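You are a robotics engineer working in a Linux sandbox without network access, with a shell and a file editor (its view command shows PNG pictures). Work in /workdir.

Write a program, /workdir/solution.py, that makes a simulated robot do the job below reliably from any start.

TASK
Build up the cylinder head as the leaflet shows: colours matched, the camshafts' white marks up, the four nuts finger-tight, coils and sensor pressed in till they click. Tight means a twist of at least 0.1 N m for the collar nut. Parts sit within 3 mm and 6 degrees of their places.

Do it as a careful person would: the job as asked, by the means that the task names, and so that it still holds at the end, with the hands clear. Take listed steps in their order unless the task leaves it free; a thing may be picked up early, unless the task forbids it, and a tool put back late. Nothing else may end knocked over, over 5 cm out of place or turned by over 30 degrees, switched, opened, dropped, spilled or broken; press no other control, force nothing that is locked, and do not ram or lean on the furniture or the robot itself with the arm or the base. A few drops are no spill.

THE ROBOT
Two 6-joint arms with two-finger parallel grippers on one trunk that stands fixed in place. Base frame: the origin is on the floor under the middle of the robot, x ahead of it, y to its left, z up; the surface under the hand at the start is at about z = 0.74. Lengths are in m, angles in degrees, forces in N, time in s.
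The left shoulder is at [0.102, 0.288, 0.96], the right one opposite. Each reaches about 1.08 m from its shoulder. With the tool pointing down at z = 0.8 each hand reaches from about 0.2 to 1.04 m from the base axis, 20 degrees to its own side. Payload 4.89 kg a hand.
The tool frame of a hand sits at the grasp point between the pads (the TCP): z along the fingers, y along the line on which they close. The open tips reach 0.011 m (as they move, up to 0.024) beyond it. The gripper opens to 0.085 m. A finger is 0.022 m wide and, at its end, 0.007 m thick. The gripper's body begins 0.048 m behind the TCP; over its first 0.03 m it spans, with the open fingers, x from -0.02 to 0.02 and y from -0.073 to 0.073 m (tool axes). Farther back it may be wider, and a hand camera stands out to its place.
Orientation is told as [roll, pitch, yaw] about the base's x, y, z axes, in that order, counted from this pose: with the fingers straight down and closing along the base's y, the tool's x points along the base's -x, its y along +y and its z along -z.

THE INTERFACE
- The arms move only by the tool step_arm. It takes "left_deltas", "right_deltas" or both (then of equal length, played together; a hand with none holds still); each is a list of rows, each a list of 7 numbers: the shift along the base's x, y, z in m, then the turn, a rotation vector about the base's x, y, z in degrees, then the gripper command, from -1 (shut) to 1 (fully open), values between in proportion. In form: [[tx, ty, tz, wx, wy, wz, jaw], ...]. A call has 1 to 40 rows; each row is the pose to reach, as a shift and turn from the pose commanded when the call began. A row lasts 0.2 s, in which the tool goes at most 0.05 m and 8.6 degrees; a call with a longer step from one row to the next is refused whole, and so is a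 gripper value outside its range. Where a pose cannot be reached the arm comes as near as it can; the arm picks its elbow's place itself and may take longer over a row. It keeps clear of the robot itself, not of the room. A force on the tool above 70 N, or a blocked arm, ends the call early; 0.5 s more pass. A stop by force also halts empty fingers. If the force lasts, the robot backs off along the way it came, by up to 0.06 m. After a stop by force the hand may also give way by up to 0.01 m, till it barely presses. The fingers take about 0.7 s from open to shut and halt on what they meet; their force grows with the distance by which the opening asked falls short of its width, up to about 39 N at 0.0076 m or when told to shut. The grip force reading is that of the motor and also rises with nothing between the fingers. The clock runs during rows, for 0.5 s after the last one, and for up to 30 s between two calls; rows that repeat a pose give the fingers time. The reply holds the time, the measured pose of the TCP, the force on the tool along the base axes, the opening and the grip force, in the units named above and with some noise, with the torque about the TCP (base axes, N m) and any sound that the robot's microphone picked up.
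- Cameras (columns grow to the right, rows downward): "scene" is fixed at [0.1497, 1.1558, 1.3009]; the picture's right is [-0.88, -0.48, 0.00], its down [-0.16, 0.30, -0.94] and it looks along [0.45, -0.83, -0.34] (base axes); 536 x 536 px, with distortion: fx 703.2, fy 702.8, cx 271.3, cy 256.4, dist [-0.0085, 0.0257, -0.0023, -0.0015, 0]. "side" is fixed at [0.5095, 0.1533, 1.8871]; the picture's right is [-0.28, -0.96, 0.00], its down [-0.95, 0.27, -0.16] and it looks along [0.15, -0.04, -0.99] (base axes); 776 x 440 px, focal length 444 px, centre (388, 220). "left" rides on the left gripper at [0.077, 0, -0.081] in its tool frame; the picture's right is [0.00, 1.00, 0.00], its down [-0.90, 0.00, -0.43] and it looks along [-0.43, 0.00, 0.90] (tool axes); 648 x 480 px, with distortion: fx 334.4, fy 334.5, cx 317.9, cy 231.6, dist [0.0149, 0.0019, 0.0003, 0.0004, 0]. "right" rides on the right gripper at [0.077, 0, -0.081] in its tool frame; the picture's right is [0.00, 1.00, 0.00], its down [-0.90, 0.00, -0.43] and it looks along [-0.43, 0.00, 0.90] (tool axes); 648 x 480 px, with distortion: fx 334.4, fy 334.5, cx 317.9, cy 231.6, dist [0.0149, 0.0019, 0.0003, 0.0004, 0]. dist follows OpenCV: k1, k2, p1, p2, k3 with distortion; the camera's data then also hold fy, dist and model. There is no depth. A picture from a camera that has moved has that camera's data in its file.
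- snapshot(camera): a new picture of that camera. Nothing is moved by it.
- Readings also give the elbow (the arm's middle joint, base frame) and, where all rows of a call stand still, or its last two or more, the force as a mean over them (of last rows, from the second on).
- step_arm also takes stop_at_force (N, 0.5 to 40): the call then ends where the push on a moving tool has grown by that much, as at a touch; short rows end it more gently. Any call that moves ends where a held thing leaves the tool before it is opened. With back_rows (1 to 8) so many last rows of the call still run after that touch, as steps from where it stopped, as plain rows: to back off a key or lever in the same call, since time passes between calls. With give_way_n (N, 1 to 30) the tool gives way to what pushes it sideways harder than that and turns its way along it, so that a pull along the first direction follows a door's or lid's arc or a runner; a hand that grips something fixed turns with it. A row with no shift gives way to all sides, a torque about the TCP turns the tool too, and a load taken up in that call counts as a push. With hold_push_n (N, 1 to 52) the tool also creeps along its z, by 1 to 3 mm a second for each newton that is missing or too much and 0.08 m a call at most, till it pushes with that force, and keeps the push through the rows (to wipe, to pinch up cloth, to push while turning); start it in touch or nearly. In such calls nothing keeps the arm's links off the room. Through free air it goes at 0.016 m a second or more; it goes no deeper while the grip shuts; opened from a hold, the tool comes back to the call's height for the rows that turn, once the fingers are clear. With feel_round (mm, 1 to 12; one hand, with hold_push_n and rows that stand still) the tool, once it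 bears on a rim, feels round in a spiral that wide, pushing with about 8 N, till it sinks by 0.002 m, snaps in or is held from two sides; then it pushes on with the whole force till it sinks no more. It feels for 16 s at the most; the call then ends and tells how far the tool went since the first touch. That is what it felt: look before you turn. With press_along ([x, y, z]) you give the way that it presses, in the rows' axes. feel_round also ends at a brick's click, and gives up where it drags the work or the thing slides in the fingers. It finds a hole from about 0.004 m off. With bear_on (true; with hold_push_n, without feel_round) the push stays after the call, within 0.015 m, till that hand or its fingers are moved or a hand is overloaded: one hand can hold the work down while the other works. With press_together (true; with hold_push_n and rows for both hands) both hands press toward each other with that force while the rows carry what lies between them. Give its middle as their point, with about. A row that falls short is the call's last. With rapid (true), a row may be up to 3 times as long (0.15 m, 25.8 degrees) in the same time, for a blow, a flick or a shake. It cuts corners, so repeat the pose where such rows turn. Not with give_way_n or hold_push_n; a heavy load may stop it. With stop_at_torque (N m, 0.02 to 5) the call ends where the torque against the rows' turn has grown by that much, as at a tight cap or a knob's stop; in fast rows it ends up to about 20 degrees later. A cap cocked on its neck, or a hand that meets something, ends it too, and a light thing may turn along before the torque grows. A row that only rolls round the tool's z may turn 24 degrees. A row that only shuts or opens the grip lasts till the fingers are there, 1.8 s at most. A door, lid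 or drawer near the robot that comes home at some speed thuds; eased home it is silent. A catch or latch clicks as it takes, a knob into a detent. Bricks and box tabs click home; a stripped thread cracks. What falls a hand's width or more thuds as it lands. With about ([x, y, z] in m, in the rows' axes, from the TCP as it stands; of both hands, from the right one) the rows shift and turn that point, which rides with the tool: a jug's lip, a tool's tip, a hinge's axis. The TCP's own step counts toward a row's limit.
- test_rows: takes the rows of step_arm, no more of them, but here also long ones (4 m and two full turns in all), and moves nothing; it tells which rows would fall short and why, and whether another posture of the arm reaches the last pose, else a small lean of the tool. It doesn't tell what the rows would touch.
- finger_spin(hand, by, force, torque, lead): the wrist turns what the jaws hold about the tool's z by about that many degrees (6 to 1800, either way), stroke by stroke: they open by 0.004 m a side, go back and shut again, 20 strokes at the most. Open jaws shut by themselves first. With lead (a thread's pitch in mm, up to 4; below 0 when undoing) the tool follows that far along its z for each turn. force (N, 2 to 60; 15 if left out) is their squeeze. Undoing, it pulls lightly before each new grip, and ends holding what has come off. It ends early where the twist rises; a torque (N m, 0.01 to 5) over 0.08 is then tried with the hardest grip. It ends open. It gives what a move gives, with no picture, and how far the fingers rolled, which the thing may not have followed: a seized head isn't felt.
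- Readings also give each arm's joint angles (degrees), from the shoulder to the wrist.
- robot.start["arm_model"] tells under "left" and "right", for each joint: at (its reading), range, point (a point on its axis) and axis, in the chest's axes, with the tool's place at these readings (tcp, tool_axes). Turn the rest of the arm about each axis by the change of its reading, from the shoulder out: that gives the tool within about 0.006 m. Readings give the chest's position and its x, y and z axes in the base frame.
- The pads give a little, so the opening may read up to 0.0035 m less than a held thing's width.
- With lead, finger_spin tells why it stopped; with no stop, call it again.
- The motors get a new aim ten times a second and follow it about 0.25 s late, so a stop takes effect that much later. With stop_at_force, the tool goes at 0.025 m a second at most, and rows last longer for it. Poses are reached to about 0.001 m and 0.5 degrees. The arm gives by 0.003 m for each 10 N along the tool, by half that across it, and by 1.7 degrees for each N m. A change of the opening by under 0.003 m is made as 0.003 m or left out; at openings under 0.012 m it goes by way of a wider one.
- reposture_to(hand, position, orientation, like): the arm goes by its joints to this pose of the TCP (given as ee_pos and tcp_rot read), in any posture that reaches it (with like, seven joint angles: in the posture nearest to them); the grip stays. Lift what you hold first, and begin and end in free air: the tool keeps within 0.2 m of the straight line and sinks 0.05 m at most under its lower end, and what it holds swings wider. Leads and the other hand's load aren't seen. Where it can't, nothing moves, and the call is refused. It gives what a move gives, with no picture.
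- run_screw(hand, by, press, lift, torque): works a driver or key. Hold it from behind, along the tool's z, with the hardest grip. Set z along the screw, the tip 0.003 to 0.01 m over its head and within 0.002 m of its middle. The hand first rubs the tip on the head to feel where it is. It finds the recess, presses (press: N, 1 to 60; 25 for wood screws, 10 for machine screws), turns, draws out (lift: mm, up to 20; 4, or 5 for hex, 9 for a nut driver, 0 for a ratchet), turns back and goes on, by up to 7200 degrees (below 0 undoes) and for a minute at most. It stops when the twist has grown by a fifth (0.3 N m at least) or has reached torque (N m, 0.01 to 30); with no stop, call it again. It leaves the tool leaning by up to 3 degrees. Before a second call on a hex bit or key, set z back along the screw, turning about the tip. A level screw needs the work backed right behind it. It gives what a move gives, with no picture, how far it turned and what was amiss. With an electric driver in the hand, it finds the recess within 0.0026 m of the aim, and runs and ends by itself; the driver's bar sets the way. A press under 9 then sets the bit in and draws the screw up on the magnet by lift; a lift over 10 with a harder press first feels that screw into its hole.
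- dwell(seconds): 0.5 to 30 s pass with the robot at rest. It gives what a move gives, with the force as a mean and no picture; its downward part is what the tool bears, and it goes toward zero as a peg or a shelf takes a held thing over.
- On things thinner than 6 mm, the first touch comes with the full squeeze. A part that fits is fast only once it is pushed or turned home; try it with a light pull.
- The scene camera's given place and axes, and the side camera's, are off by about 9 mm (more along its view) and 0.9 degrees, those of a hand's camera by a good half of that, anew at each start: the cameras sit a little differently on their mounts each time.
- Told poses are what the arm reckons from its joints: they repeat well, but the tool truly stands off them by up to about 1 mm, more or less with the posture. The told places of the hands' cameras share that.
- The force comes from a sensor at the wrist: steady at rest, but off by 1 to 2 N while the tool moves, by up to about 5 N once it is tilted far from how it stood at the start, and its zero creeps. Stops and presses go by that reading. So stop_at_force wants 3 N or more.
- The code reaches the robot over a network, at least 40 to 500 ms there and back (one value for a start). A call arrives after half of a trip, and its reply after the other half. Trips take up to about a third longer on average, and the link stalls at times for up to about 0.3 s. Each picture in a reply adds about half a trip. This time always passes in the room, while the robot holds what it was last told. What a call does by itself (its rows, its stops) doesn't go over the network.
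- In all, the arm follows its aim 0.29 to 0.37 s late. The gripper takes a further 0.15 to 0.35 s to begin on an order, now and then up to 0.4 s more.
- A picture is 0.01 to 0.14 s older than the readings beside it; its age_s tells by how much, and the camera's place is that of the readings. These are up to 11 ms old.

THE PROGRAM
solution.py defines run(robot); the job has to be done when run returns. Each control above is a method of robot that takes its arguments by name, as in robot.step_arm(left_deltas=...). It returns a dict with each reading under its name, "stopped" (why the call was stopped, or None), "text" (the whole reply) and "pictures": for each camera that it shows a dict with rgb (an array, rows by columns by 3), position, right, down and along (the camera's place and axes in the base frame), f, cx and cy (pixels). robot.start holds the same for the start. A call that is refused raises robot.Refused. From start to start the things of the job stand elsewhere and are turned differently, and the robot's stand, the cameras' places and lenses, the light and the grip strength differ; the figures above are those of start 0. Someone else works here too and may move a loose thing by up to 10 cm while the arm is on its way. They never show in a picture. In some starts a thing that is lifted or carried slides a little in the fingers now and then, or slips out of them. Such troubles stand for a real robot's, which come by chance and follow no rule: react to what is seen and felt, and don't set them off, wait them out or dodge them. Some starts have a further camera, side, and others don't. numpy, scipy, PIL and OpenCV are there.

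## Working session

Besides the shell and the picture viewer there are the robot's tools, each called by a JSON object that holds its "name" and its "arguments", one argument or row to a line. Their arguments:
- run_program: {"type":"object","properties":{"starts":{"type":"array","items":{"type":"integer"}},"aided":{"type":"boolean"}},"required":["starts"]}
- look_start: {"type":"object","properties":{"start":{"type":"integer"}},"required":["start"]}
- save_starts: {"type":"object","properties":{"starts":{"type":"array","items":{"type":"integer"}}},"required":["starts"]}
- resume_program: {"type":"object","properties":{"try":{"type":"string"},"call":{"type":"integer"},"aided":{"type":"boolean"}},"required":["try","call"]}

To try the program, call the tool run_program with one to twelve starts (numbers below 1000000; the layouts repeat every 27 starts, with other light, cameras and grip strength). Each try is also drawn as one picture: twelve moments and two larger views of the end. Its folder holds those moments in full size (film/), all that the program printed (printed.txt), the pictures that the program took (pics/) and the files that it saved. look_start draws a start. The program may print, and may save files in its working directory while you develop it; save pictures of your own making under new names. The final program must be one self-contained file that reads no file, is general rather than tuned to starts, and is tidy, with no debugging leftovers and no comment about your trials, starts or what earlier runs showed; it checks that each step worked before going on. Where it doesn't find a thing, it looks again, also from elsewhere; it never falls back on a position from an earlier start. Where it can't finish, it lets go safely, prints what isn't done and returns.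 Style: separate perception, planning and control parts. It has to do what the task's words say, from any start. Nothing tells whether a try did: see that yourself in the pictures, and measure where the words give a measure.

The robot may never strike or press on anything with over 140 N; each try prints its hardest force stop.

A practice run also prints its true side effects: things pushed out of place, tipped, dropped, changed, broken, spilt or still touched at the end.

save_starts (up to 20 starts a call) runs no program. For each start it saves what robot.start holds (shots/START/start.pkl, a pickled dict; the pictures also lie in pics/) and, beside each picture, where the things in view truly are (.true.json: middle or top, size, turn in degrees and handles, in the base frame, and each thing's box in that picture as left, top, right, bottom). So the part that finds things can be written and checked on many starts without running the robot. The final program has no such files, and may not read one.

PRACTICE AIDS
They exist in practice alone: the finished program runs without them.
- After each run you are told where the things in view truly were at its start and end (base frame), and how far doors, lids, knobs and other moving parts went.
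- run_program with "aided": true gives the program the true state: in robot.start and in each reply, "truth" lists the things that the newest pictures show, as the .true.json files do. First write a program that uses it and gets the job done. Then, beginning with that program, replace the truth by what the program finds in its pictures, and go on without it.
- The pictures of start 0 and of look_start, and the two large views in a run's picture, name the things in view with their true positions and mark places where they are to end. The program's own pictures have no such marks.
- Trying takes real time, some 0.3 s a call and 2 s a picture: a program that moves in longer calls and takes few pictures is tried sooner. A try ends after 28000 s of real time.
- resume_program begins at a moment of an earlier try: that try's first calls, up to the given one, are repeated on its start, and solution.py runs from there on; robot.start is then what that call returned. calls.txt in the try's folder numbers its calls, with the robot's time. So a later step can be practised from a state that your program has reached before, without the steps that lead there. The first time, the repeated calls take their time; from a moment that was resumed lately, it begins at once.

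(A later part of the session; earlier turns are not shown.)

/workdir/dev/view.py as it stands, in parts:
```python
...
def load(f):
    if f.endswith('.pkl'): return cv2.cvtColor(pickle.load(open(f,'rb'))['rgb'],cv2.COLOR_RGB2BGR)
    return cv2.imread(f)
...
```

```bash
cd /workdir && cat src/10_geometry.py src/15_solids.py src/17_outlines.py src/20_things.py src/22_parts.py
```

```text
from functools import cached_property, lru_cache

import cv2
import numpy as np
from scipy.spatial.transform import Rotation

# ======================================================================================
# GEOMETRY: poses are 4 x 4 matrices, lengths are in m and angles in degrees
# ======================================================================================

MM = 0.001
EX, EY, EZ = np.eye(3)
TOOL_DOWN = np.diag([-1.0, 1.0, -1.0])


def unit(v):
    v = np.asarray(v, float)
    return v / np.maximum(np.linalg.norm(v, axis=-1, keepdims=True), 1e-12)


def dot(a, b):
    return np.sum(a * b, axis=-1)


def wrap(angle):
    return (angle + 180.0) % 360.0 - 180.0


def turn(axis, angle):
    """Rotation matrix (or matrices) about an axis."""
    return Rotation.from_rotvec(np.asarray(angle, float)[..., None] * unit(axis), degrees=True).as_matrix()


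def turn_vector(R):
    return Rotation.from_matrix(R).as_rotvec(degrees=True)


def swing(a, b):
    """The shortest rotation that takes direction a to direction b."""
    axis = np.cross(a, b)
    if np.linalg.norm(axis) < 1e-9:
        axis = np.cross(a, EX if abs(a[0]) < 0.9 else EY)
    return turn(axis, angle_between(a, b))


def angle_between(a, b):
    return np.degrees(np.arccos(np.clip(dot(unit(a), unit(b)), -1.0, 1.0)))


def signed_angle(a, b, axis):
    return np.degrees(np.arctan2(dot(np.cross(a, b), axis), dot(a, b) - dot(a, axis) * dot(b, axis)))


def heading(v):
    return np.degrees(np.arctan2(v[..., 1], v[..., 0]))


def pose(p=(0.0, 0.0, 0.0), R=np.eye(3)):
    p, R = np.asarray(p, float), np.asarray(R, float)
    T = np.zeros(np.broadcast_shapes(p.shape[:-1], R.shape[:-2]) + (4, 4))
    T[..., :3, :3], T[..., :3, 3], T[..., 3, 3] = R, p, 1.0
    return T


def inverse(T):
    R = np.swapaxes(T[..., :3, :3], -1, -2)
    return pose(-np.einsum("...ij,...j->...i", R, T[..., :3, 3]), R)


def place(T, points):
    """Points given in the frame T, told in the frame in which T is given."""
    points = np.asarray(points, float)
    if T.ndim == 2:
        return points @ T[:3, :3].T + T[:3, 3]
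    return points @ np.swapaxes(T[..., :3, :3], -1, -2) + T[..., None, :3, 3]


def shifted(T, shift):
    T = T.copy()
    T[..., :3, 3] += shift
    return T


def small_move(x):
    """Pose of a shift in mm and a rotation vector in degrees."""
    return pose(np.asarray(x[:3]) * MM, cv2.Rodrigues(np.radians(np.asarray(x[3:6], float)))[0])


def apart(A, B):
    """Distance and angle between two poses."""
    return np.linalg.norm(A[:3, 3] - B[:3, 3]), np.linalg.norm(turn_vector(A[:3, :3] @ B[:3, :3].T))


class Solid:
    """A box or an upright cylinder in a frame of its own, with half sizes."""

    def __init__(self, frame, half, is_round):
        self.frame, self.half, self.is_round = frame, np.asarray(half, float), is_round
        self.radius = np.linalg.norm(self.half[1:] if is_round else self.half)

    @cached_property
    def bounds(self):
        extent = np.abs(self.frame[:3, :3]) @ self.half
        return np.array([self.frame[:3, 3] - extent, self.frame[:3, 3] + extent])

    def moved(self, T):
        return Solid(T @ self.frame, self.half, self.is_round)

    def local(self, points):
        return (points - self.frame[:3, 3]) @ self.frame[:3, :3]

    def distance(self, points):
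        """Signed distance of points from the surface."""
        q = np.abs(self.local(points))
        if self.is_round:
            q = np.stack([np.hypot(q[..., 0], q[..., 1]), q[..., 2]], -1) - self.half[1:]
        else:
            q = q - self.half
        return np.linalg.norm(np.maximum(q, 0.0), axis=-1) + np.minimum(q.max(-1), 0.0)

    def entry(self, eye, rays, grow=0.0):
        """How far along each ray from the eye the solid begins; infinite where it is missed."""
        o, half = self.local(eye), np.maximum(self.half + grow, 1e-6)
        d = rays @ self.frame[:3, :3]
        d = np.where(np.abs(d) < 1e-12, 1e-12, d)
        near, far = (-np.sign(d) * half - o) / d, (np.sign(d) * half - o) / d
        if self.is_round:
            a, b = dot(d[..., :2], d[..., :2]), d[..., :2] @ o[:2]
            square = b * b - a * (o[:2] @ o[:2] - half[0] ** 2)
            root = np.sqrt(np.maximum(square, 0.0))
            near = np.where(square > 0, np.maximum(near[..., 2], (-b - root) / a), np.inf)
            far = np.minimum(far[..., 2], (-b + root) / a)
        else:
            near, far = near.max(-1), far.min(-1)
        return np.where((near < far) & (far > 0), near, np.inf)

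    def corners(self, grow=0.0):
        """Points whose hull is the solid."""
        angles = np.radians(np.arange(0, 360, 22.5) if self.is_round else np.arange(45, 360, 90))
        ring = np.stack([np.cos(angles), np.sin(angles)], -1) * (1.0 if self.is_round else np.sqrt(2))
        return place(self.frame, np.array([(x, y, z) for x, y in ring for z in (-1, 1)]) * (self.half + grow))

    def skin(self, step):
        """Points spread over the surface."""
        def marks(half):
            return np.linspace(-half, half, int(np.ceil(2 * half / step)) + 1)
        if self.is_round:
            around = np.linspace(0, 2 * np.pi, max(8, int(2 * np.pi * self.half[0] / step)), endpoint=False)
            points = [(self.half[0] * np.cos(a), self.half[0] * np.sin(a), z) for a in around for z in marks(self.half[2])]
            points += [(0, 0, -self.half[2]), (0, 0, self.half[2])]
        else:
            points = np.stack(np.meshgrid(*map(marks, self.half)), -1).reshape(-1, 3)
            points = points[(np.abs(points) > self.half - 1e-9).any(1)]
        return place(self.frame, points)


def box(x, y, z):
    """A box between limits in mm."""
    limits = np.array([x, y, z], float) * MM
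    return Solid(pose(limits.mean(1)), np.abs(limits[:, 1] - limits[:, 0]) / 2, False)


def bar(a, b, half_x, half_y=None):
    """A cylinder, or with two half widths a box, from point a to point b, in mm."""
    a, b = np.array(a, float) * MM, np.array(b, float) * MM
    half = [half_x * MM, (half_y or half_x) * MM, np.linalg.norm(b - a) / 2]
    return Solid(pose((a + b) / 2, swing(EZ, unit(b - a))), half, half_y is None)


def rod(radius, z0, z1, x=0.0, y=0.0):
    """An upright cylinder, in mm."""
    return bar((x, y, z0), (x, y, z1), radius)


def moved(solids, T):
    return [solid.moved(T) for solid in solids]


def hidden(eye, points, solids, grow=0.0):
    """Which points the solids hide from the eye."""
    rays = points - eye
    result = np.zeros(points.shape[:-1], bool)
    if len(solids) and result.size:
        middle = rays.reshape(-1, 3).mean(0)
        centres = np.array([solid.frame[:3, 3] for solid in solids]) - eye
        share = (np.array([solid.radius for solid in solids]) + 2 * abs(grow)) / np.linalg.norm(centres, axis=1)
        cones = np.where(share < 1, np.degrees(np.arcsin(np.minimum(share, 1))), 180)
        for i in np.flatnonzero(angle_between(centres, middle) - cones < angle_between(rays, middle).max()):
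            result |= solids[i].entry(eye, rays, grow) < 1.0
    return result


# Cues: the colour direction in which the inside of an outline differs from what lies outside.
ANY = np.zeros(3)
LIGHT = unit([1, 1, 1])
DARK = -LIGHT
RED = unit([2, -1, -1])
BLUE = unit([-1.2, -0.3, 1.5])
GREEN = unit([-1.2, 1.7, -0.5])
WOOD = unit([2.0, 0.7, 0.0])


class Ring:
    """A circle about an upright axis, in mm; with facing it shows only from that side."""

    def __init__(self, radius, z, cue=ANY, x=0.0, y=0.0, count=24, facing=0):
        angles = np.linspace(0, 2 * np.pi, count, endpoint=False)
        self.outwards = np.stack([np.cos(angles), np.sin(angles), 0 * angles], -1)
        self.points = (np.array([x, y, z]) + radius * self.outwards) * MM
        self.cue, self.facing = cue, facing

    def seen_from(self, eye):
        keep = self.facing * unit(eye - self.points)[:, 2] > (0.2 if self.facing else -1)
        return self.points[keep], np.cross(EZ, self.outwards[keep]), self.outwards[keep]


class Hoop(Ring):
    """The near half of a circle on a cylinder's side; its inside is the side away from outward (+1 or -1 in z)."""

    def __init__(self, radius, z, outward, cue=ANY, count=24):
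        super().__init__(radius, z, cue, count=count)
        self.outward = outward * EZ

    def seen_from(self, eye):
        keep = dot(unit(eye - self.points), self.outwards) > 0.2
        return self.points[keep], np.cross(EZ, self.outwards[keep]), np.tile(self.outward, (keep.sum(), 1))


class Flanks:
    """The two silhouette lines of an upright cylinder, in mm."""

    def __init__(self, radius, z0, z1, cue=ANY, step=2.0):
        self.radius, self.cue = radius * MM, cue
        self.levels = np.linspace(z0, z1, max(2, int(abs(z1 - z0) / step) + 1)) * MM

    def seen_from(self, eye):
        distance = np.hypot(eye[0], eye[1])
        if distance < 1.5 * self.radius:
            return np.zeros((3, 0, 3))
        angles = np.arctan2(eye[1], eye[0]) + np.array([-1, 1]) * np.arccos(self.radius / distance)
        outwards = np.repeat(np.stack([np.cos(angles), np.sin(angles), 0 * angles], -1), len(self.levels), 0)
        points = self.radius * outwards + np.outer(np.tile(self.levels, 2), EZ)
        return points, np.tile(EZ, (len(points), 1)), outwards


class Line:
    """A straight edge between two points, in mm."""

    def __init__(self, a, b, outward, cue=ANY, step=3.0):
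        a, b = np.array(a, float), np.array(b, float)
        count = max(2, int(np.linalg.norm(b - a) / step))
        self.points = (a + np.outer((np.arange(count) + 0.5) / count, b - a)) * MM
        self.tangents, self.outwards, self.cue = np.tile(unit(b - a), (count, 1)), np.tile(unit(outward), (count, 1)), cue

    def seen_from(self, eye):
        return self.points, self.tangents, self.outwards


def rectangle(x, y, z, cue=ANY, step=3.0):
    """The four edges of a level rectangle, in mm."""
    return ([Line((x[0], side, z), (x[1], side, z), way * EY, cue, step) for side, way in zip(y, (-1, 1))]
            + [Line((side, y[0], z), (side, y[1], z), way * EX, cue, min(step, 2.0)) for side, way in zip(x, (-1, 1))])


class Model:
    """A thing's shape in its own frame: solids that fill it and outlines that show in pictures."""

    def __init__(self, solids, outlines):
        self.solids, self.outlines = solids, outlines


# ======================================================================================
# THE THINGS: shapes in mm, each in a frame of its own
# ======================================================================================

# The head's frame lies in the middle of its deck, x towards the sprockets, y towards the inlet.
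DECK_HEIGHT = 66.0
WALL_TOP, BOSS_TOP, STUD_TOP = 22.5, 28.0, 52.0
ROW_Y = {"blue": 36.0, "red": -36.0}
BORE_X = (-62.0, 62.0, -28.0, 28.0)
WELL_X = (-45.0, 45.0)
WALL_X = (-90.0, 90.0)
STUD_Y = (60.0, -60.0)
LABEL_Y = 62.0
CUE = {"blue": BLUE, "red": RED}
# The part of the bench that is searched and worked in, as limits along the head's x and y.
ZONE = np.array([(-560.0, 560.0), (-340.0, 440.0)])


def saddle_walls(foot, top, cue=ANY):
    """The two end walls of the head or of the cradle, with their slots for the camshafts."""
    solids, outlines = [], []
    for x in WALL_X:
        solids.append(box((x - 10, x + 10), (-73, 73), (foot, top - 9)))
        for y in ((-73.2, -45), (-27, 27), (45, 73.2)):
            solids.append(box((x - 10, x + 10), y, (top - 9, top)))
            outlines += rectangle((x - 9.9, x + 9.9), y, top, cue, 5.0)
    return solids, outlines


def head_model():
    solids, outlines = saddle_walls(0, WALL_TOP)
    solids += [box((-100, 100), (-73, 73), (-DECK_HEIGHT, -0.6)), box((-107, 107), (-82, 82), (-DECK_HEIGHT, -9)),
               box((-123, 123), (-62, 62), (-DECK_HEIGHT, 11 - DECK_HEIGHT)), rod(12.2, 0, BOSS_TOP)]
    solids += [bar((x, -89, -33), (x, 89, -33), 19) for x in WELL_X]
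    solids += [rod(4, WALL_TOP, STUD_TOP, x, y) for x in WALL_X for y in STUD_Y]
    for colour, radius in (("blue", 14.45), ("red", 13.05)):
        middle = np.sign(ROW_Y[colour]) * LABEL_Y
        outlines += [Ring(radius, -0.5, DARK, x, ROW_Y[colour], 20) for x in BORE_X]
        outlines += rectangle((-69.85, 69.85), (middle - 5.93, middle + 5.93), 0.5, CUE[colour], 3.5)
    outlines += [Ring(10.47, -0.5, DARK, x, count=20) for x in WELL_X]
    return Model(solids, outlines + [Ring(12.2, BOSS_TOP), Ring(8.05, BOSS_TOP - 0.2, DARK, count=16)])


HEAD = head_model()
DECK_SPOTS = np.array([(x, y, 0) for x in (-45, -8, 0, 8, 45) for y in (-50, -18, 18, 50)], float) * MM

FINGER_OPEN = 0.0853


def fingertip(opening):
    """How far the fingertips stand beyond the TCP at this opening."""
    return (np.sqrt(57.5 ** 2 - (opening / MM / 2 - 5.7) ** 2) - 33.0) * MM


def hand_solids(opening):
    """The hand in its tool frame: its fingertips, its linkages and its body."""
    half, tip = opening / MM / 2, fingertip(opening) / MM
    crank = np.arcsin(37 / 57.5) - np.arcsin((half - 5.7) / 57.5) - 0.117
    tips, links = [], []
    for side in (-1, 1):
        knuckle = (0, side * (30.6 + 31.7 * np.cos(crank)), -83.5 + 31.7 * np.sin(crank))
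        tips += [box((-11, 11), (side * half, side * (half + 7)), (tip - 37.5, tip)),
                 box((-8.5, 8.5), (side * (half + 7), side * (half + 13.3)), (tip - 37.5, tip - 6))]
        links += [box((-14, 14), (side * (half + 1), side * (half + 20)), (tip - 50, tip - 37.5)),
                  bar((0, side * (half + 25), tip - 44), knuckle, 15, 8),
                  bar((0, side * (half + 7.5), tip - 44), (0, side * 13, -77), 19, 6)]
    body = [box((-20, 20), (-26, 26), (-64, -48)), box((-20, 20), (-46, 46), (-102, -64)), rod(39, -200, -101),
            box((-57, -30), (-19, 19), (-122, -83)), bar((87, 0, -111), (76, 0, -87), 15, 16)]
    return tips, links, body


class Kind(Model):
    """A sort of loose thing.

    It is noticed by a blob of its tint, which lies about its mark. rests are the poses in which it may
    lie on a level top, the usual ones first, and spots tell which tints show where, to find its heading.
    """

    def __init__(self, name, count, solids, outlines, tint, mark, rests, spots=(), usual=1, sway=0.5):
        super().__init__(solids, outlines)
        self.name, self.count, self.tint, self.mark = name, count, tint, np.array(mark) * MM
        self.rests, self.usual, self.sway = rests, usual, sway
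        self.spots = [(tint, np.array(points, float) * MM, weight) for tint, points, weight in spots]
        self.skin = np.concatenate([solid.skin(8 * MM) for solid in solids])
        self.middle = (self.skin.min(0) + self.skin.max(0)) / 2
        self.radius = np.linalg.norm(self.skin - self.middle, axis=1).max()


def resting(height, pitch=90.0, axis=EY):
    """A pose on a level top, with the thing's z raised by pitch above the level and its x pointing up."""
    return pose(height * MM * EZ, turn(axis, pitch - 90))


def grid(xs, ys, zs):
    return np.stack(np.meshgrid(xs, ys, zs), -1).reshape(-1, 3)


def tappet(colour, radius, dot_radius):
    outlines = [Ring(radius - 0.3, 24), Ring(dot_radius, 24, CUE[colour], facing=1), Flanks(radius, 2, 22, step=3.0)]
    return Kind(f"{colour} tappet", 4, [rod(radius, 0, 24)], outlines, colour, (0, 0, 24),
                [resting(0), resting(radius, 0), resting(24, -90)])


def camshaft(colour):
    solids = [rod(9.2, -15.2, 15.2), rod(8.3, -75, 75), rod(9.3, 79, 106.3), rod(9.3, -100.5, -79),
              rod(11.5, 75, 79), rod(11.5, -79, -75), rod(26.5, 106.3, 112.4)]
    outlines = [Flanks(9.2, -13, 13, CUE[colour]), Ring(9.3, -100.5, count=16)]
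    outlines += [Ring(25, z, count=32) for z in (106.3, 112.4)]
    for way in (-1, 1):
        outlines += [Hoop(9.2, 15.2 * way, way, CUE[colour]), Hoop(11.5, 79 * way, way, count=16),
                     Flanks(9.3, 82 * way, 98 * way, step=3.0), Flanks(8.3, 37 * way, 53 * way, step=3.0)]
        for z in (28 * way, 62 * way):
            solids += [rod(12.5, z - 6, z + 6), rod(5.5, z - 6, z + 6, 10, 10 * way)]
            outlines += [Hoop(12.5, z + 6 * side, side, count=16) for side in (-1, 1)]
    shaft = grid([0], [0], [*range(-96, -18, 8), *range(20, 100, 8)])
    kind = Kind(f"{colour} camshaft", 1, solids, outlines, colour, (0, 0, 0),
                [resting(32.3, 0), resting(18, 4.6), resting(43, 0)],
                [("grey", shaft, 1.0), ("grey", grid([0], [-20, -14, 14, 20], [109]), 0.3)], usual=3, sway=8.0)
    kind.marks = [Line((9.6, 2.6 * way, -14), (9.6, 2.6 * way, 14), -way * EY, CUE[colour], 1.5) for way in (-1, 1)]
    kind.marks += [Line((27.3, 2 * way, 106.3), (27.3, 2 * way, 112.4), way * EY, LIGHT, 1.0) for way in (-1, 1)]
    return kind


def bridge():
    outlines = [Ring(4.1, z, DARK, 0, y, 12, facing) for y in STUD_Y for z, facing in ((20, 1), (0, -1))]
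    outlines += [Line((9.85 * way, -68, 20), (9.85 * way, 68, 20), way * EX, step=5.0) for way in (-1, 1)]
    outlines += [Line((-7, 71.3 * way, 20), (7, 71.3 * way, 20), way * EY) for way in (-1, 1)]
    spots = [("hole", [(0, -60, 20)], 0.4), ("grey", grid([-5, 5], range(-48, 49, 12), [20]), 1.0),
             ("bench", grid([-22, 22], range(-48, 49, 24), [20]), 0.3)]
    return Kind("bridge", 2, [box((-10, 10), (-73, 73), (0, 20))], outlines, "hole", (0, 60, 20), [resting(0)], spots)


def nut():
    corners = [7.7 * turn(EZ, angle) @ EX + 14 * EZ for angle in range(0, 361, 60)]
    outlines = [Line(a, b, (a + b) * [1, 1, 0], step=1.9) for a, b in zip(corners, corners[1:])]
    outlines += [Ring(3.9, 14, DARK, count=16, facing=1), Ring(3.9, 0, DARK, count=16, facing=-1), Ring(8.7, 1.0)]
    return Kind("nut", 4, [rod(6.7, 2, 14), rod(8.7, 0, 2)], outlines, "brass", (0, 0, 8),
                [resting(0), resting(8.6, -8), resting(14, -90)])


def sensor():
    outlines = [Flanks(7, 4, 12), Flanks(11.8, 21, 37, GREEN), Ring(11.8, 20), Ring(11.8, 38), Ring(6.5, 44, count=16),
                Ring(5.6, 0, count=16), Hoop(7.3, 12.5, -1, RED, 16), Hoop(7.3, 15.5, 1, RED, 16)]
    spots = [("bench", grid([0], [-3, 3], [3, 8, 13]), -1.0), ("green", grid([0], [-9, 9], [23, 29, 35]), 1.0)]
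    return Kind("sensor", 1, [rod(7, 2, 20), rod(5.6, 0, 2), rod(11.8, 20, 38), rod(6.5, 38, 44)], outlines,
                "green", (0, 0, 29), [resting(12, 0), resting(0), resting(44, -90)], spots, sway=1.5)


def coil():
    outlines = [Flanks(9.8, 3, 18, RED), Ring(9.8, 0), Hoop(9.8, 21, 1, RED), Flanks(9.75, 24, 72, step=3.0),
                Flanks(15, 79, 92, step=3.0), Ring(15, 76.5), Ring(15, 94), Ring(7.5, 101, count=16)]
    return Kind("coil", 2, [rod(9.8, 0, 76.5), rod(15, 76.5, 94), rod(7.5, 94, 101)], outlines, "red", (0, 0, 10.5),
                [resting(10, 3.5), resting(0), resting(101, -90)],
                [("grey", grid([0], [-5, 5], range(27, 92, 8)), 1.0)], sway=2.0)


def block():
    outlines = rectangle((-88, 88), (-28, 28), 32, WOOD, 4.0)
    outlines += [Ring(radius, 32, DARK, x, count=16) for x, radius in ((-62, 10.9), (0, 10.9), (62, 7.6))]
    around = [*grid(range(-80, 81, 32), [-46, 46], [32]), *grid([-106, 106], [-18, 0, 18], [32])]
    spots = [("wood", grid(range(-80, 81, 32), [-20, 20], [32]), 1.0), ("bench", around, 1.0)]
    return Kind("block", 1, [box((-88, 88), (-28, 28), (0, 32))], outlines, "wood", (0, 0, 32), [resting(0)], spots)


def cradle():
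    solids, outlines = saddle_walls(0, 32, WOOD)
    outlines += rectangle((-78, 78), (-60, 60), 8, WOOD, 5.0)[:2]
    inside = [*grid(WALL_X, [-64, -14, 0, 14, 64], [32]), *grid(range(-66, 67, 33), [-10, 10], [8])]
    around = [*grid(range(-50, 51, 25), [-76, 76], [8]), *grid([-122, 122], [-70, 0, 70], [32])]
    return Kind("cradle", 1, solids + [box((-80, 80), (-60, 60), (0, 8))], outlines, "wood", (0, 0, 20), [resting(0)],
                [("wood", inside, 1.0), ("bench", around, 1.0)])


def leaflet():
    lean = pose(R=turn(EX, 60))
    corners = place(lean, [(-215, 0, 0), (215, 0, 0), (215, 306, 0), (-215, 306, 0)])
    outlines = [Line(a, b, np.cross(b - a, lean[:3, 2]), LIGHT, 8.0) for a, b in zip(corners, np.roll(corners, -1, 0))]
    rim = [*grid(range(-200, 201, 40), [9], [0]), *grid([-206, 206], range(30, 300, 40), [0])]
    around = [*grid(range(-200, 201, 40), [-18], [0]), *grid([-230, 230], range(30, 300, 40), [0])]
    solids = moved([box((-215, 215), (0, 306), (-6, 0))], lean) + [box((-215, 215), (153, 300), (0, 262))]
    return Kind("leaflet", 1, solids, outlines, "white", (0, 0, 0), [resting(0)],
                [("white", place(lean, rim), 1.0), ("white", place(lean, around), -1.0)])


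TAPPETS = {"blue": tappet("blue", 14.0, 8.0), "red": tappet("red", 12.5, 7.1)}
CAMSHAFTS = {colour: camshaft(colour) for colour in ROW_Y}
BRIDGE, NUT, SENSOR, COIL = bridge(), nut(), sensor(), coil()
BLOCK, CRADLE, LEAFLET = block(), cradle(), leaflet()
PARTS = [*TAPPETS.values(), *CAMSHAFTS.values(), BRIDGE, NUT, SENSOR, COIL]
```

```bash
cd /workdir && python3 - <<'E'
import pickle, numpy as np
from scipy.spatial.transform import Rotation as R
np.set_printoptions(precision=2, suppress=True, linewidth=200)
o=pickle.load(open('runs/008_start0/out.pkl','rb'))
p0=o[0][2]; cmd=np.zeros(3); cr=R.identity()
for tag,rows,b,a,j in o:
    cmd=cmd+rows[-1,:3]; cr=R.from_rotvec(rows[-1,3:],degrees=True)*cr
    d=(a[:3,3]-p0[:3,3])*1000; r=R.from_matrix(a[:3,:3]@p0[:3,:3].T)
    print(tag.ljust(6), rows[-1], 'step',(a[:3,3]-b[:3,3])*1000,'err',d-cmd,'rot',(r*cr.inv()).as_rotvec(degrees=True), np.array(j))
E
```

```text
still  [0. 0. 0. 0. 0. 0.] step [-0.1  0.1 -0.1] err [-0.1  0.1 -0.1] rot [-0.1  -0.02 -0.  ] [ 31.1  44.8   0.   67.3 119.1 117.  129.2]
z      [ 0.  0. 10.  0.  0.  0.] step [ 0.2  0.  10.5] err [0.1 0.1 0.4] rot [-0.1  -0.02 -0.1 ] [ 31.1  44.2   0.   66.7 118.  117.  129.2]
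z      [  0.   0. -10.   0.   0.   0.] step [  0.   -0.1 -10.4] err [0.1 0.  0. ] rot [0. 0. 0.] [ 31.1  44.8   0.   67.3 119.1 117.  129.3]
z      [ 0.  0. 10.  0.  0.  0.] step [-0.1  0.1 10.7] err [0.  0.1 0.7] rot [-0.1  -0.02 -0.1 ] [ 31.1  44.2   0.   66.7 118.  117.  129.2]
z      [  0.   0. -10.   0.   0.   0.] step [  0.   -0.2 -10.6] err [ 0.  -0.1  0.1] rot [0. 0. 0.] [ 31.1  44.8   0.   67.2 119.1 117.  129.3]
z      [ 0.  0. 10.  0.  0.  0.] step [-0.1 -0.1 10.7] err [-0.1 -0.2  0.8] rot [-0.1  -0.02 -0.1 ] [ 31.1  44.2   0.   66.7 118.  117.  129.2]
z      [  0.   0. -10.   0.   0.   0.] step [  0.1   0.2 -10.4] err [0.  0.  0.4] rot [0. 0. 0.] [ 31.1  44.8   0.   67.2 119.  117.  129.3]
z      [ 0.  0. 10.  0.  0.  0.] step [-0.2 -0.1  9.6] err [-0.2 -0.1  0. ] rot [-0.1  -0.02 -0.  ] [ 31.1  44.2   0.   66.7 118.  117.  129.2]
z      [  0.   0. -10.   0.   0.   0.] step [ 0.  -0.1 -9.5] err [-0.2 -0.2  0.5] rot [0. 0. 0.] [ 31.1  44.8   0.   67.2 119.  117.  129.3]
z      [ 0.  0. 10.  0.  0.  0.] step [0.  0.1 9.4] err [-0.2 -0.1 -0.1] rot [-0.1  -0.02 -0.1 ] [ 31.1  44.2   0.   66.7 118.  117.  129.3]
z      [  0.   0. -10.   0.   0.   0.] step [ 0.   0.  -9.3] err [-0.2 -0.1  0.6] rot [0. 0. 0.] [ 31.1  44.8   0.   67.2 119.  117.  129.3]
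z      [ 0.  0. 10.  0.  0.  0.] step [-0.1 -0.1  9.3] err [-0.3 -0.2 -0.1] rot [-0.1  -0.02 -0.  ] [ 31.1  44.2   0.   66.7 118.1 117.  129.2]
z      [  0.   0. -10.   0.   0.   0.] step [ 0.3  0.2 -9.3] err [0.  0.  0.6] rot [0. 0. 0.] [ 31.1  44.7   0.   67.2 119.  117.  129.3]
z      [ 0.  0. 10.  0.  0.  0.] step [-0.3 -0.1 10. ] err [-0.3 -0.1  0.6] rot [-0.1  -0.02 -0.1 ] [ 31.1  44.2   0.   66.7 118.  117.  129.2]
z      [  0.   0. -10.   0.   0.   0.] step [  0.1   0.2 -10.4] err [-0.2  0.1  0.2] rot [0. 0. 0.] [ 31.1  44.8   0.   67.2 119.1 117.  129.3]
z      [ 0.  0. 10.  0.  0.  0.] step [ 0.2 -0.3 10.1] err [ 0.  -0.2  0.3] rot [-0.1  -0.02 -0.  ] [ 31.1  44.2   0.   66.7 118.  117.  129.2]
z      [  0.   0. -10.   0.   0.   0.] step [-0.1  0.  -9.9] err [-0.1 -0.2  0.4] rot [0. 0. 0.] [ 31.1  44.8   0.   67.2 119.  117.  129.3]
x      [10.  0.  0.  0.  0.  0.] step [10.4  0.7 -0.6] err [ 0.3  0.5 -0.2] rot [-0.1  -0.02 -0.  ] [ 30.6  45.9   0.   65.4 118.6 117.  128.8]
x      [-10.   0.   0.   0.   0.   0.] step [-9.8 -0.2  0.6] err [0.5 0.3 0.4] rot [-0.1  -0.02 -0.  ] [ 31.   44.8   0.   67.2 119.1 117.  129.2]
x      [10.  0.  0.  0.  0.  0.] step [9.1 0.2 0. ] err [-0.4  0.5  0.4] rot [-0.1  -0.02 -0.  ] [ 30.7  45.8   0.   65.5 118.5 117.  128.8]
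x      [-10.   0.   0.   0.   0.   0.] step [-9.1 -0.1  0.1] err [0.5 0.4 0.5] rot [-0.1  -0.02 -0.  ] [ 31.   44.8   0.   67.2 119.1 117.  129.2]
x      [10.  0.  0.  0.  0.  0.] step [ 9.9  0.  -0.1] err [0.4 0.4 0.4] rot [-0.1  -0.02 -0.  ] [ 30.7  45.8   0.   65.3 118.4 117.  128.8]
x      [-10.   0.   0.   0.   0.   0.] step [-9.9 -0.3 -0.3] err [0.5 0.1 0.1] rot [-0.1  -0.02 -0.  ] [ 31.   44.8   0.   67.2 119.1 117.  129.2]
x      [10.  0.  0.  0.  0.  0.] step [9.1 0.2 0. ] err [-0.4  0.3  0.1] rot [-0.1  -0.02 -0.  ] [ 30.7  45.8   0.   65.5 118.5 117.  128.8]
x      [-10.   0.   0.   0.   0.   0.] step [-9.2 -0.3  0.5] err [0.4 0.  0.6] rot [-0.1  -0.02 -0.1 ] [ 31.   44.8   0.   67.2 119.1 117.  129.2]
small  [0.1 0.  0.  0.  0.  0. ] step [ 0.   0.1 -0.1] err [0.3 0.1 0.5] rot [-0.1  -0.02 -0.  ] [ 31.   44.8   0.   67.2 119.1 117.  129.2]
small  [0.1 0.  0.  0.  0.  0. ] step [0. 0. 0.] err [0.2 0.1 0.5] rot [-0.1  -0.02 -0.  ] [ 31.   44.8   0.   67.2 119.1 117.  129.2]
small  [0.1 0.  0.  0.  0.  0. ] step [0. 0. 0.] err [0.1 0.1 0.5] rot [-0.1  -0.02 -0.  ] [ 31.   44.8   0.   67.2 119.1 117.  129.2]
small  [0.1 0.  0.  0.  0.  0. ] step [0. 0. 0.] err [0.  0.1 0.5] rot [-0.1  -0.02 -0.  ] [ 31.   44.8   0.   67.2 119.1 117.  129.2]
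small  [0.1 0.  0.  0.  0.  0. ] step [0. 0. 0.] err [-0.1  0.1  0.5] rot [-0.1  -0.02 -0.  ] [ 31.   44.8   0.   67.2 119.1 117.  129.2]
small  [0.1 0.  0.  0.  0.  0. ] step [0. 0. 0.] err [-0.2  0.1  0.5] rot [-0.1  -0.02 -0.  ] [ 31.   44.8   0.   67.2 119.1 117.  129.2]
small  [0.2 0.  0.  0.  0.  0. ] step [0. 0. 0.] err [-0.4  0.1  0.5] rot [-0.1  -0.02 -0.  ] [ 31.   44.8   0.   67.2 119.1 117.  129.2]
small  [0.2 0.  0.  0.  0.  0. ] step [ 0.9  0.5 -0.1] err [0.3 0.6 0.4] rot [-0.1  -0.02 -0.  ] [ 31.   44.8   0.   67.1 119.1 117.  129.1]
small  [0.2 0.  0.  0.  0.  0. ] step [0. 0. 0.] err [0.1 0.6 0.4] rot [-0.1  -0.02 -0.  ] [ 31.   44.8   0.   67.1 119.1 117.  129.1]
small  [0.2 0.  0.  0.  0.  0. ] step [0. 0. 0.] err [-0.1  0.6  0.4] rot [-0.1  -0.02 -0.  ] [ 31.   44.8   0.   67.1 119.1 117.  129.1]
small  [0.2 0.  0.  0.  0.  0. ] step [ 0.3 -1.  -0.1] err [ 0.  -0.4  0.3] rot [-0.1  -0.02 -0.  ] [ 31.   45.    0.   66.9 118.9 117.  129.2]
small  [0.2 0.  0.  0.  0.  0. ] step [0.1 0.  0. ] err [-0.1 -0.4  0.3] rot [-0.1  -0.02 -0.  ] [ 31.   44.9   0.   66.9 119.  117.  129.2]
small  [0.3 0.  0.  0.  0.  0. ] step [0.9 0.6 0.2] err [0.5 0.2 0.5] rot [-0.1  -0.02 -0.  ] [ 30.9  45.    0.   66.8 118.9 117.  129.1]
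small  [0.3 0.  0.  0.  0.  0. ] step [0. 0. 0.] err [0.2 0.2 0.5] rot [-0.1  -0.02 -0.  ] [ 30.9  45.    0.   66.8 118.9 117.  129.1]
small  [0.3 0.  0.  0.  0.  0. ] step [0. 0. 0.] err [-0.1  0.2  0.5] rot [-0.1  -0.02 -0.  ] [ 30.9  45.    0.   66.8 118.9 117.  129.1]
small  [0.3 0.  0.  0.  0.  0. ] step [0. 0. 0.] err [-0.4  0.2  0.5] rot [-0.1  -0.02 -0.  ] [ 30.9  45.    0.   66.8 118.9 117.  129.1]
small  [0.3 0.  0.  0.  0.  0. ] step [0.6 0.8 0. ] err [-0.1  1.   0.5] rot [-0.1  -0.02 -0.  ] [ 30.9  45.1   0.   66.7 118.9 117.  129. ]
small  [0.3 0.  0.  0.  0.  0. ] step [0. 0. 0.] err [-0.4  1.   0.5] rot [-0.1  -0.02 -0.  ] [ 30.9  45.1   0.   66.7 118.9 117.  129. ]
small  [0.5 0.  0.  0.  0.  0. ] step [ 1.4 -0.8 -0.1] err [0.5 0.2 0.4] rot [-0.1  -0.02 -0.  ] [ 30.9  45.2   0.   66.4 118.8 117.  129. ]
small  [0.5 0.  0.  0.  0.  0. ] step [0.1 0.  0. ] err [0.1 0.2 0.4] rot [-0.1  -0.02 -0.  ] [ 30.9  45.2   0.   66.4 118.8 117.  129. ]
small  [0.5 0.  0.  0.  0.  0. ] step [0. 0. 0.] err [-0.4  0.2  0.4] rot [-0.1  -0.02 -0.  ] [ 30.9  45.2   0.   66.4 118.8 117.  129. ]
small  [0.5 0.  0.  0.  0.  0. ] step [1.  0.6 0.2] err [0.1 0.8 0.6] rot [-0.1  -0.02 -0.  ] [ 30.8  45.3   0.   66.3 118.8 117.  129. ]
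small  [0.5 0.  0.  0.  0.  0. ] step [ 0.3 -0.8 -0.2] err [-0.1  0.   0.4] rot [-0.1  -0.02 -0.  ] [ 30.8  45.4   0.   66.1 118.7 117.  129. ]
small  [0.5 0.  0.  0.  0.  0. ] step [0.9 0.4 0. ] err [0.3 0.4 0.4] rot [-0.1  -0.02 -0.  ] [ 30.8  45.5   0.   66.  118.7 117.  128.9]
small  [1. 0. 0. 0. 0. 0.] step [ 1.5 -0.2  0. ] err [0.8 0.2 0.4] rot [-0.1  -0.02 -0.  ] [ 30.7  45.7   0.   65.6 118.6 117.  128.9]
small  [1. 0. 0. 0. 0. 0.] step [ 0.4  0.3 -0.2] err [0.2 0.5 0.2] rot [-0.1  -0.02 -0.  ] [ 30.7  45.7   0.   65.6 118.6 117.  128.8]
small  [1. 0. 0. 0. 0. 0.] step [ 0.1  0.1 -0.1] err [-0.7  0.6  0.1] rot [-0.1  -0.02 -0.  ] [ 30.7  45.7   0.   65.6 118.6 117.  128.8]
small  [1. 0. 0. 0. 0. 0.] step [ 1.6 -0.5  0.2] err [-0.1  0.1  0.3] rot [-0.1  -0.02 -0.  ] [ 30.6  45.9   0.   65.2 118.4 117.  128.8]
small  [1. 0. 0. 0. 0. 0.] step [ 1.   0.4 -0.1] err [-0.1  0.5  0.2] rot [-0.1  -0.02 -0.  ] [ 30.6  46.    0.   65.2 118.4 117.  128.7]
small  [1. 0. 0. 0. 0. 0.] step [ 1.3 -0.3  0. ] err [0.2 0.2 0.2] rot [-0.1  -0.02 -0.  ] [ 30.6  46.1   0.   64.8 118.3 117.  128.7]
back   [0. 0. 0. 0. 0. 0.] step [0.  0.  0.1] err [0.2 0.2 0.3] rot [-0.1  -0.02 -0.  ] [ 30.6  46.1   0.   64.8 118.3 117.  128.7]
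back   [0. 0. 0. 0. 0. 0.] step [ 0.   0.  -0.1] err [0.2 0.2 0.2] rot [-0.1  -0.02 -0.  ] [ 30.6  46.1   0.   64.8 118.3 117.  128.7]
back   [0. 0. 0. 0. 0. 0.] step [0.  0.  0.3] err [0.2 0.2 0.5] rot [-0.1  -0.02 -0.  ] [ 30.6  46.1   0.   64.8 118.3 117.  128.7]
back   [0. 0. 0. 0. 0. 0.] step [-0.1 -0.1 -0.1] err [0.1 0.1 0.4] rot [-0.1  -0.02 -0.  ] [ 30.6  46.1   0.   64.8 118.3 117.  128.7]
guard  [ 0.  0. -2.  0.  0.  0.] step [ 0.   0.1 -2.3] err [0.1 0.2 0.1] rot [-0.1  -0.02 -0.  ] [ 30.6  46.3   0.   64.9 118.5 117.  128.7]
guard  [ 0.  0. -2.  0.  0.  0.] step [ 0.1 -0.1 -2. ] err [0.2 0.1 0.1] rot [-0.1  -0.02 -0.  ] [ 30.6  46.4   0.   65.1 118.7 117.  128.7]
guard  [ 0.  0. -2.  0.  0.  0.] step [-0.2  0.  -2.3] err [ 0.   0.1 -0.2] rot [-0.1  -0.02 -0.  ] [ 30.6  46.5   0.   65.2 119.  117.  128.7]
guard  [ 0.  0. -2.  0.  0.  0.] step [ 0.   0.1 -1.9] err [ 0.   0.2 -0.1] rot [-0.1  -0.02 -0.  ] [ 30.6  46.6   0.   65.3 119.2 117.  128.7]
guard  [ 0.  0. -2.  0.  0.  0.] step [ 0.1 -0.4 -1.8] err [ 0.1 -0.2  0.1] rot [-0.1  -0.02 -0.  ] [ 30.6  46.7   0.   65.4 119.4 117.  128.7]
guard  [ 0.  0. -2.  0.  0.  0.] step [ 0.   0.2 -2. ] err [0.1 0.  0.1] rot [-0.1  -0.02 -0.  ] [ 30.6  46.8   0.   65.5 119.6 117.  128.7]
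guard  [ 0.  0. -2.  0.  0.  0.] step [ 0.1  0.  -2.1] err [0.2 0.  0. ] rot [-0.1  -0.02 -0.  ] [ 30.6  46.9   0.   65.6 119.9 117.  128.7]
guard  [ 0.  0. -2.  0.  0.  0.] step [ 0.   0.  -1.9] err [0.2 0.  0.1] rot [-0.1  -0.02 -0.  ] [ 30.6  47.    0.   65.7 120.1 117.  128.7]
rot    [0.  0.  0.  0.1 0.  0. ] step [0. 0. 0.] err [0.2 0.  0.1] rot [-0.2  -0.02 -0.  ] [ 30.6  47.    0.   65.7 120.1 117.  128.7]
rot    [0.  0.  0.  0.1 0.  0. ] step [0. 0. 0.] err [0.2 0.  0.1] rot [-0.3  -0.02 -0.  ] [ 30.6  47.    0.   65.7 120.1 117.  128.7]
rot    [0.  0.  0.  0.1 0.  0. ] step [0.  0.  0.1] err [0.2 0.  0.2] rot [-0.4  -0.02 -0.  ] [ 30.6  47.    0.   65.7 120.1 117.  128.7]
rot    [0.  0.  0.  0.1 0.  0. ] step [-0.1 -0.2  0. ] err [ 0.1 -0.2  0.2] rot [ 0.15 -0.17 -0.08] [ 30.8  47.2   0.   65.5 119.8 117.6 128.8]
rot    [0.  0.  0.  0.3 0.  0. ] step [0.1 0.  0.1] err [ 0.2 -0.2  0.3] rot [-0.24 -0.19 -0.08] [ 30.7  47.2   0.   65.5 119.9 117.5 128.8]
rot    [0.  0.  0.  0.3 0.  0. ] step [0. 0. 0.] err [ 0.2 -0.2  0.3] rot [-0.08  0.02 -0.06] [ 30.8  47.4   0.   65.  119.1 117.8 128.8]
rot    [0.  0.  0.  0.3 0.  0. ] step [-0.1 -0.2  0. ] err [ 0.1 -0.4  0.3] rot [-0.17 -0.42 -0.1 ] [ 30.9  47.4   0.   65.3 119.6 118.2 128.9]
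rot    [0.  0.  0.  0.3 0.  0. ] step [-0.4  0.6 -0.1] err [-0.3  0.2  0.2] rot [-0.03 -0.12 -0.04] [ 31.   47.5   0.   65.1 119.  118.5 128.9]
rot    [0. 0. 0. 1. 0. 0.] step [0.6 0.3 0. ] err [0.3 0.5 0.2] rot [-0.01 -0.08 -0.11] [ 31.1  47.9   0.   64.4 118.2 119.3 129. ]
rot    [0. 0. 0. 1. 0. 0.] step [ 0.  -0.2 -0.3] err [ 0.3  0.3 -0.1] rot [ 0.1  -0.   -0.07] [ 31.4  48.3   0.   63.6 117.1 120.2 129.2]
rot    [0. 0. 0. 1. 0. 0.] step [ 0.  -0.2  0. ] err [ 0.3  0.1 -0.1] rot [-0.25 -0.14 -0.07] [ 31.6  48.6   0.   63.4 116.8 120.9 129.3]
rot    [0. 0. 0. 1. 0. 0.] step [0.  0.1 0.1] err [0.3 0.2 0. ] rot [-0.11 -0.15 -0.08] [ 31.8  49.    0.   62.7 115.8 121.9 129.5]
```

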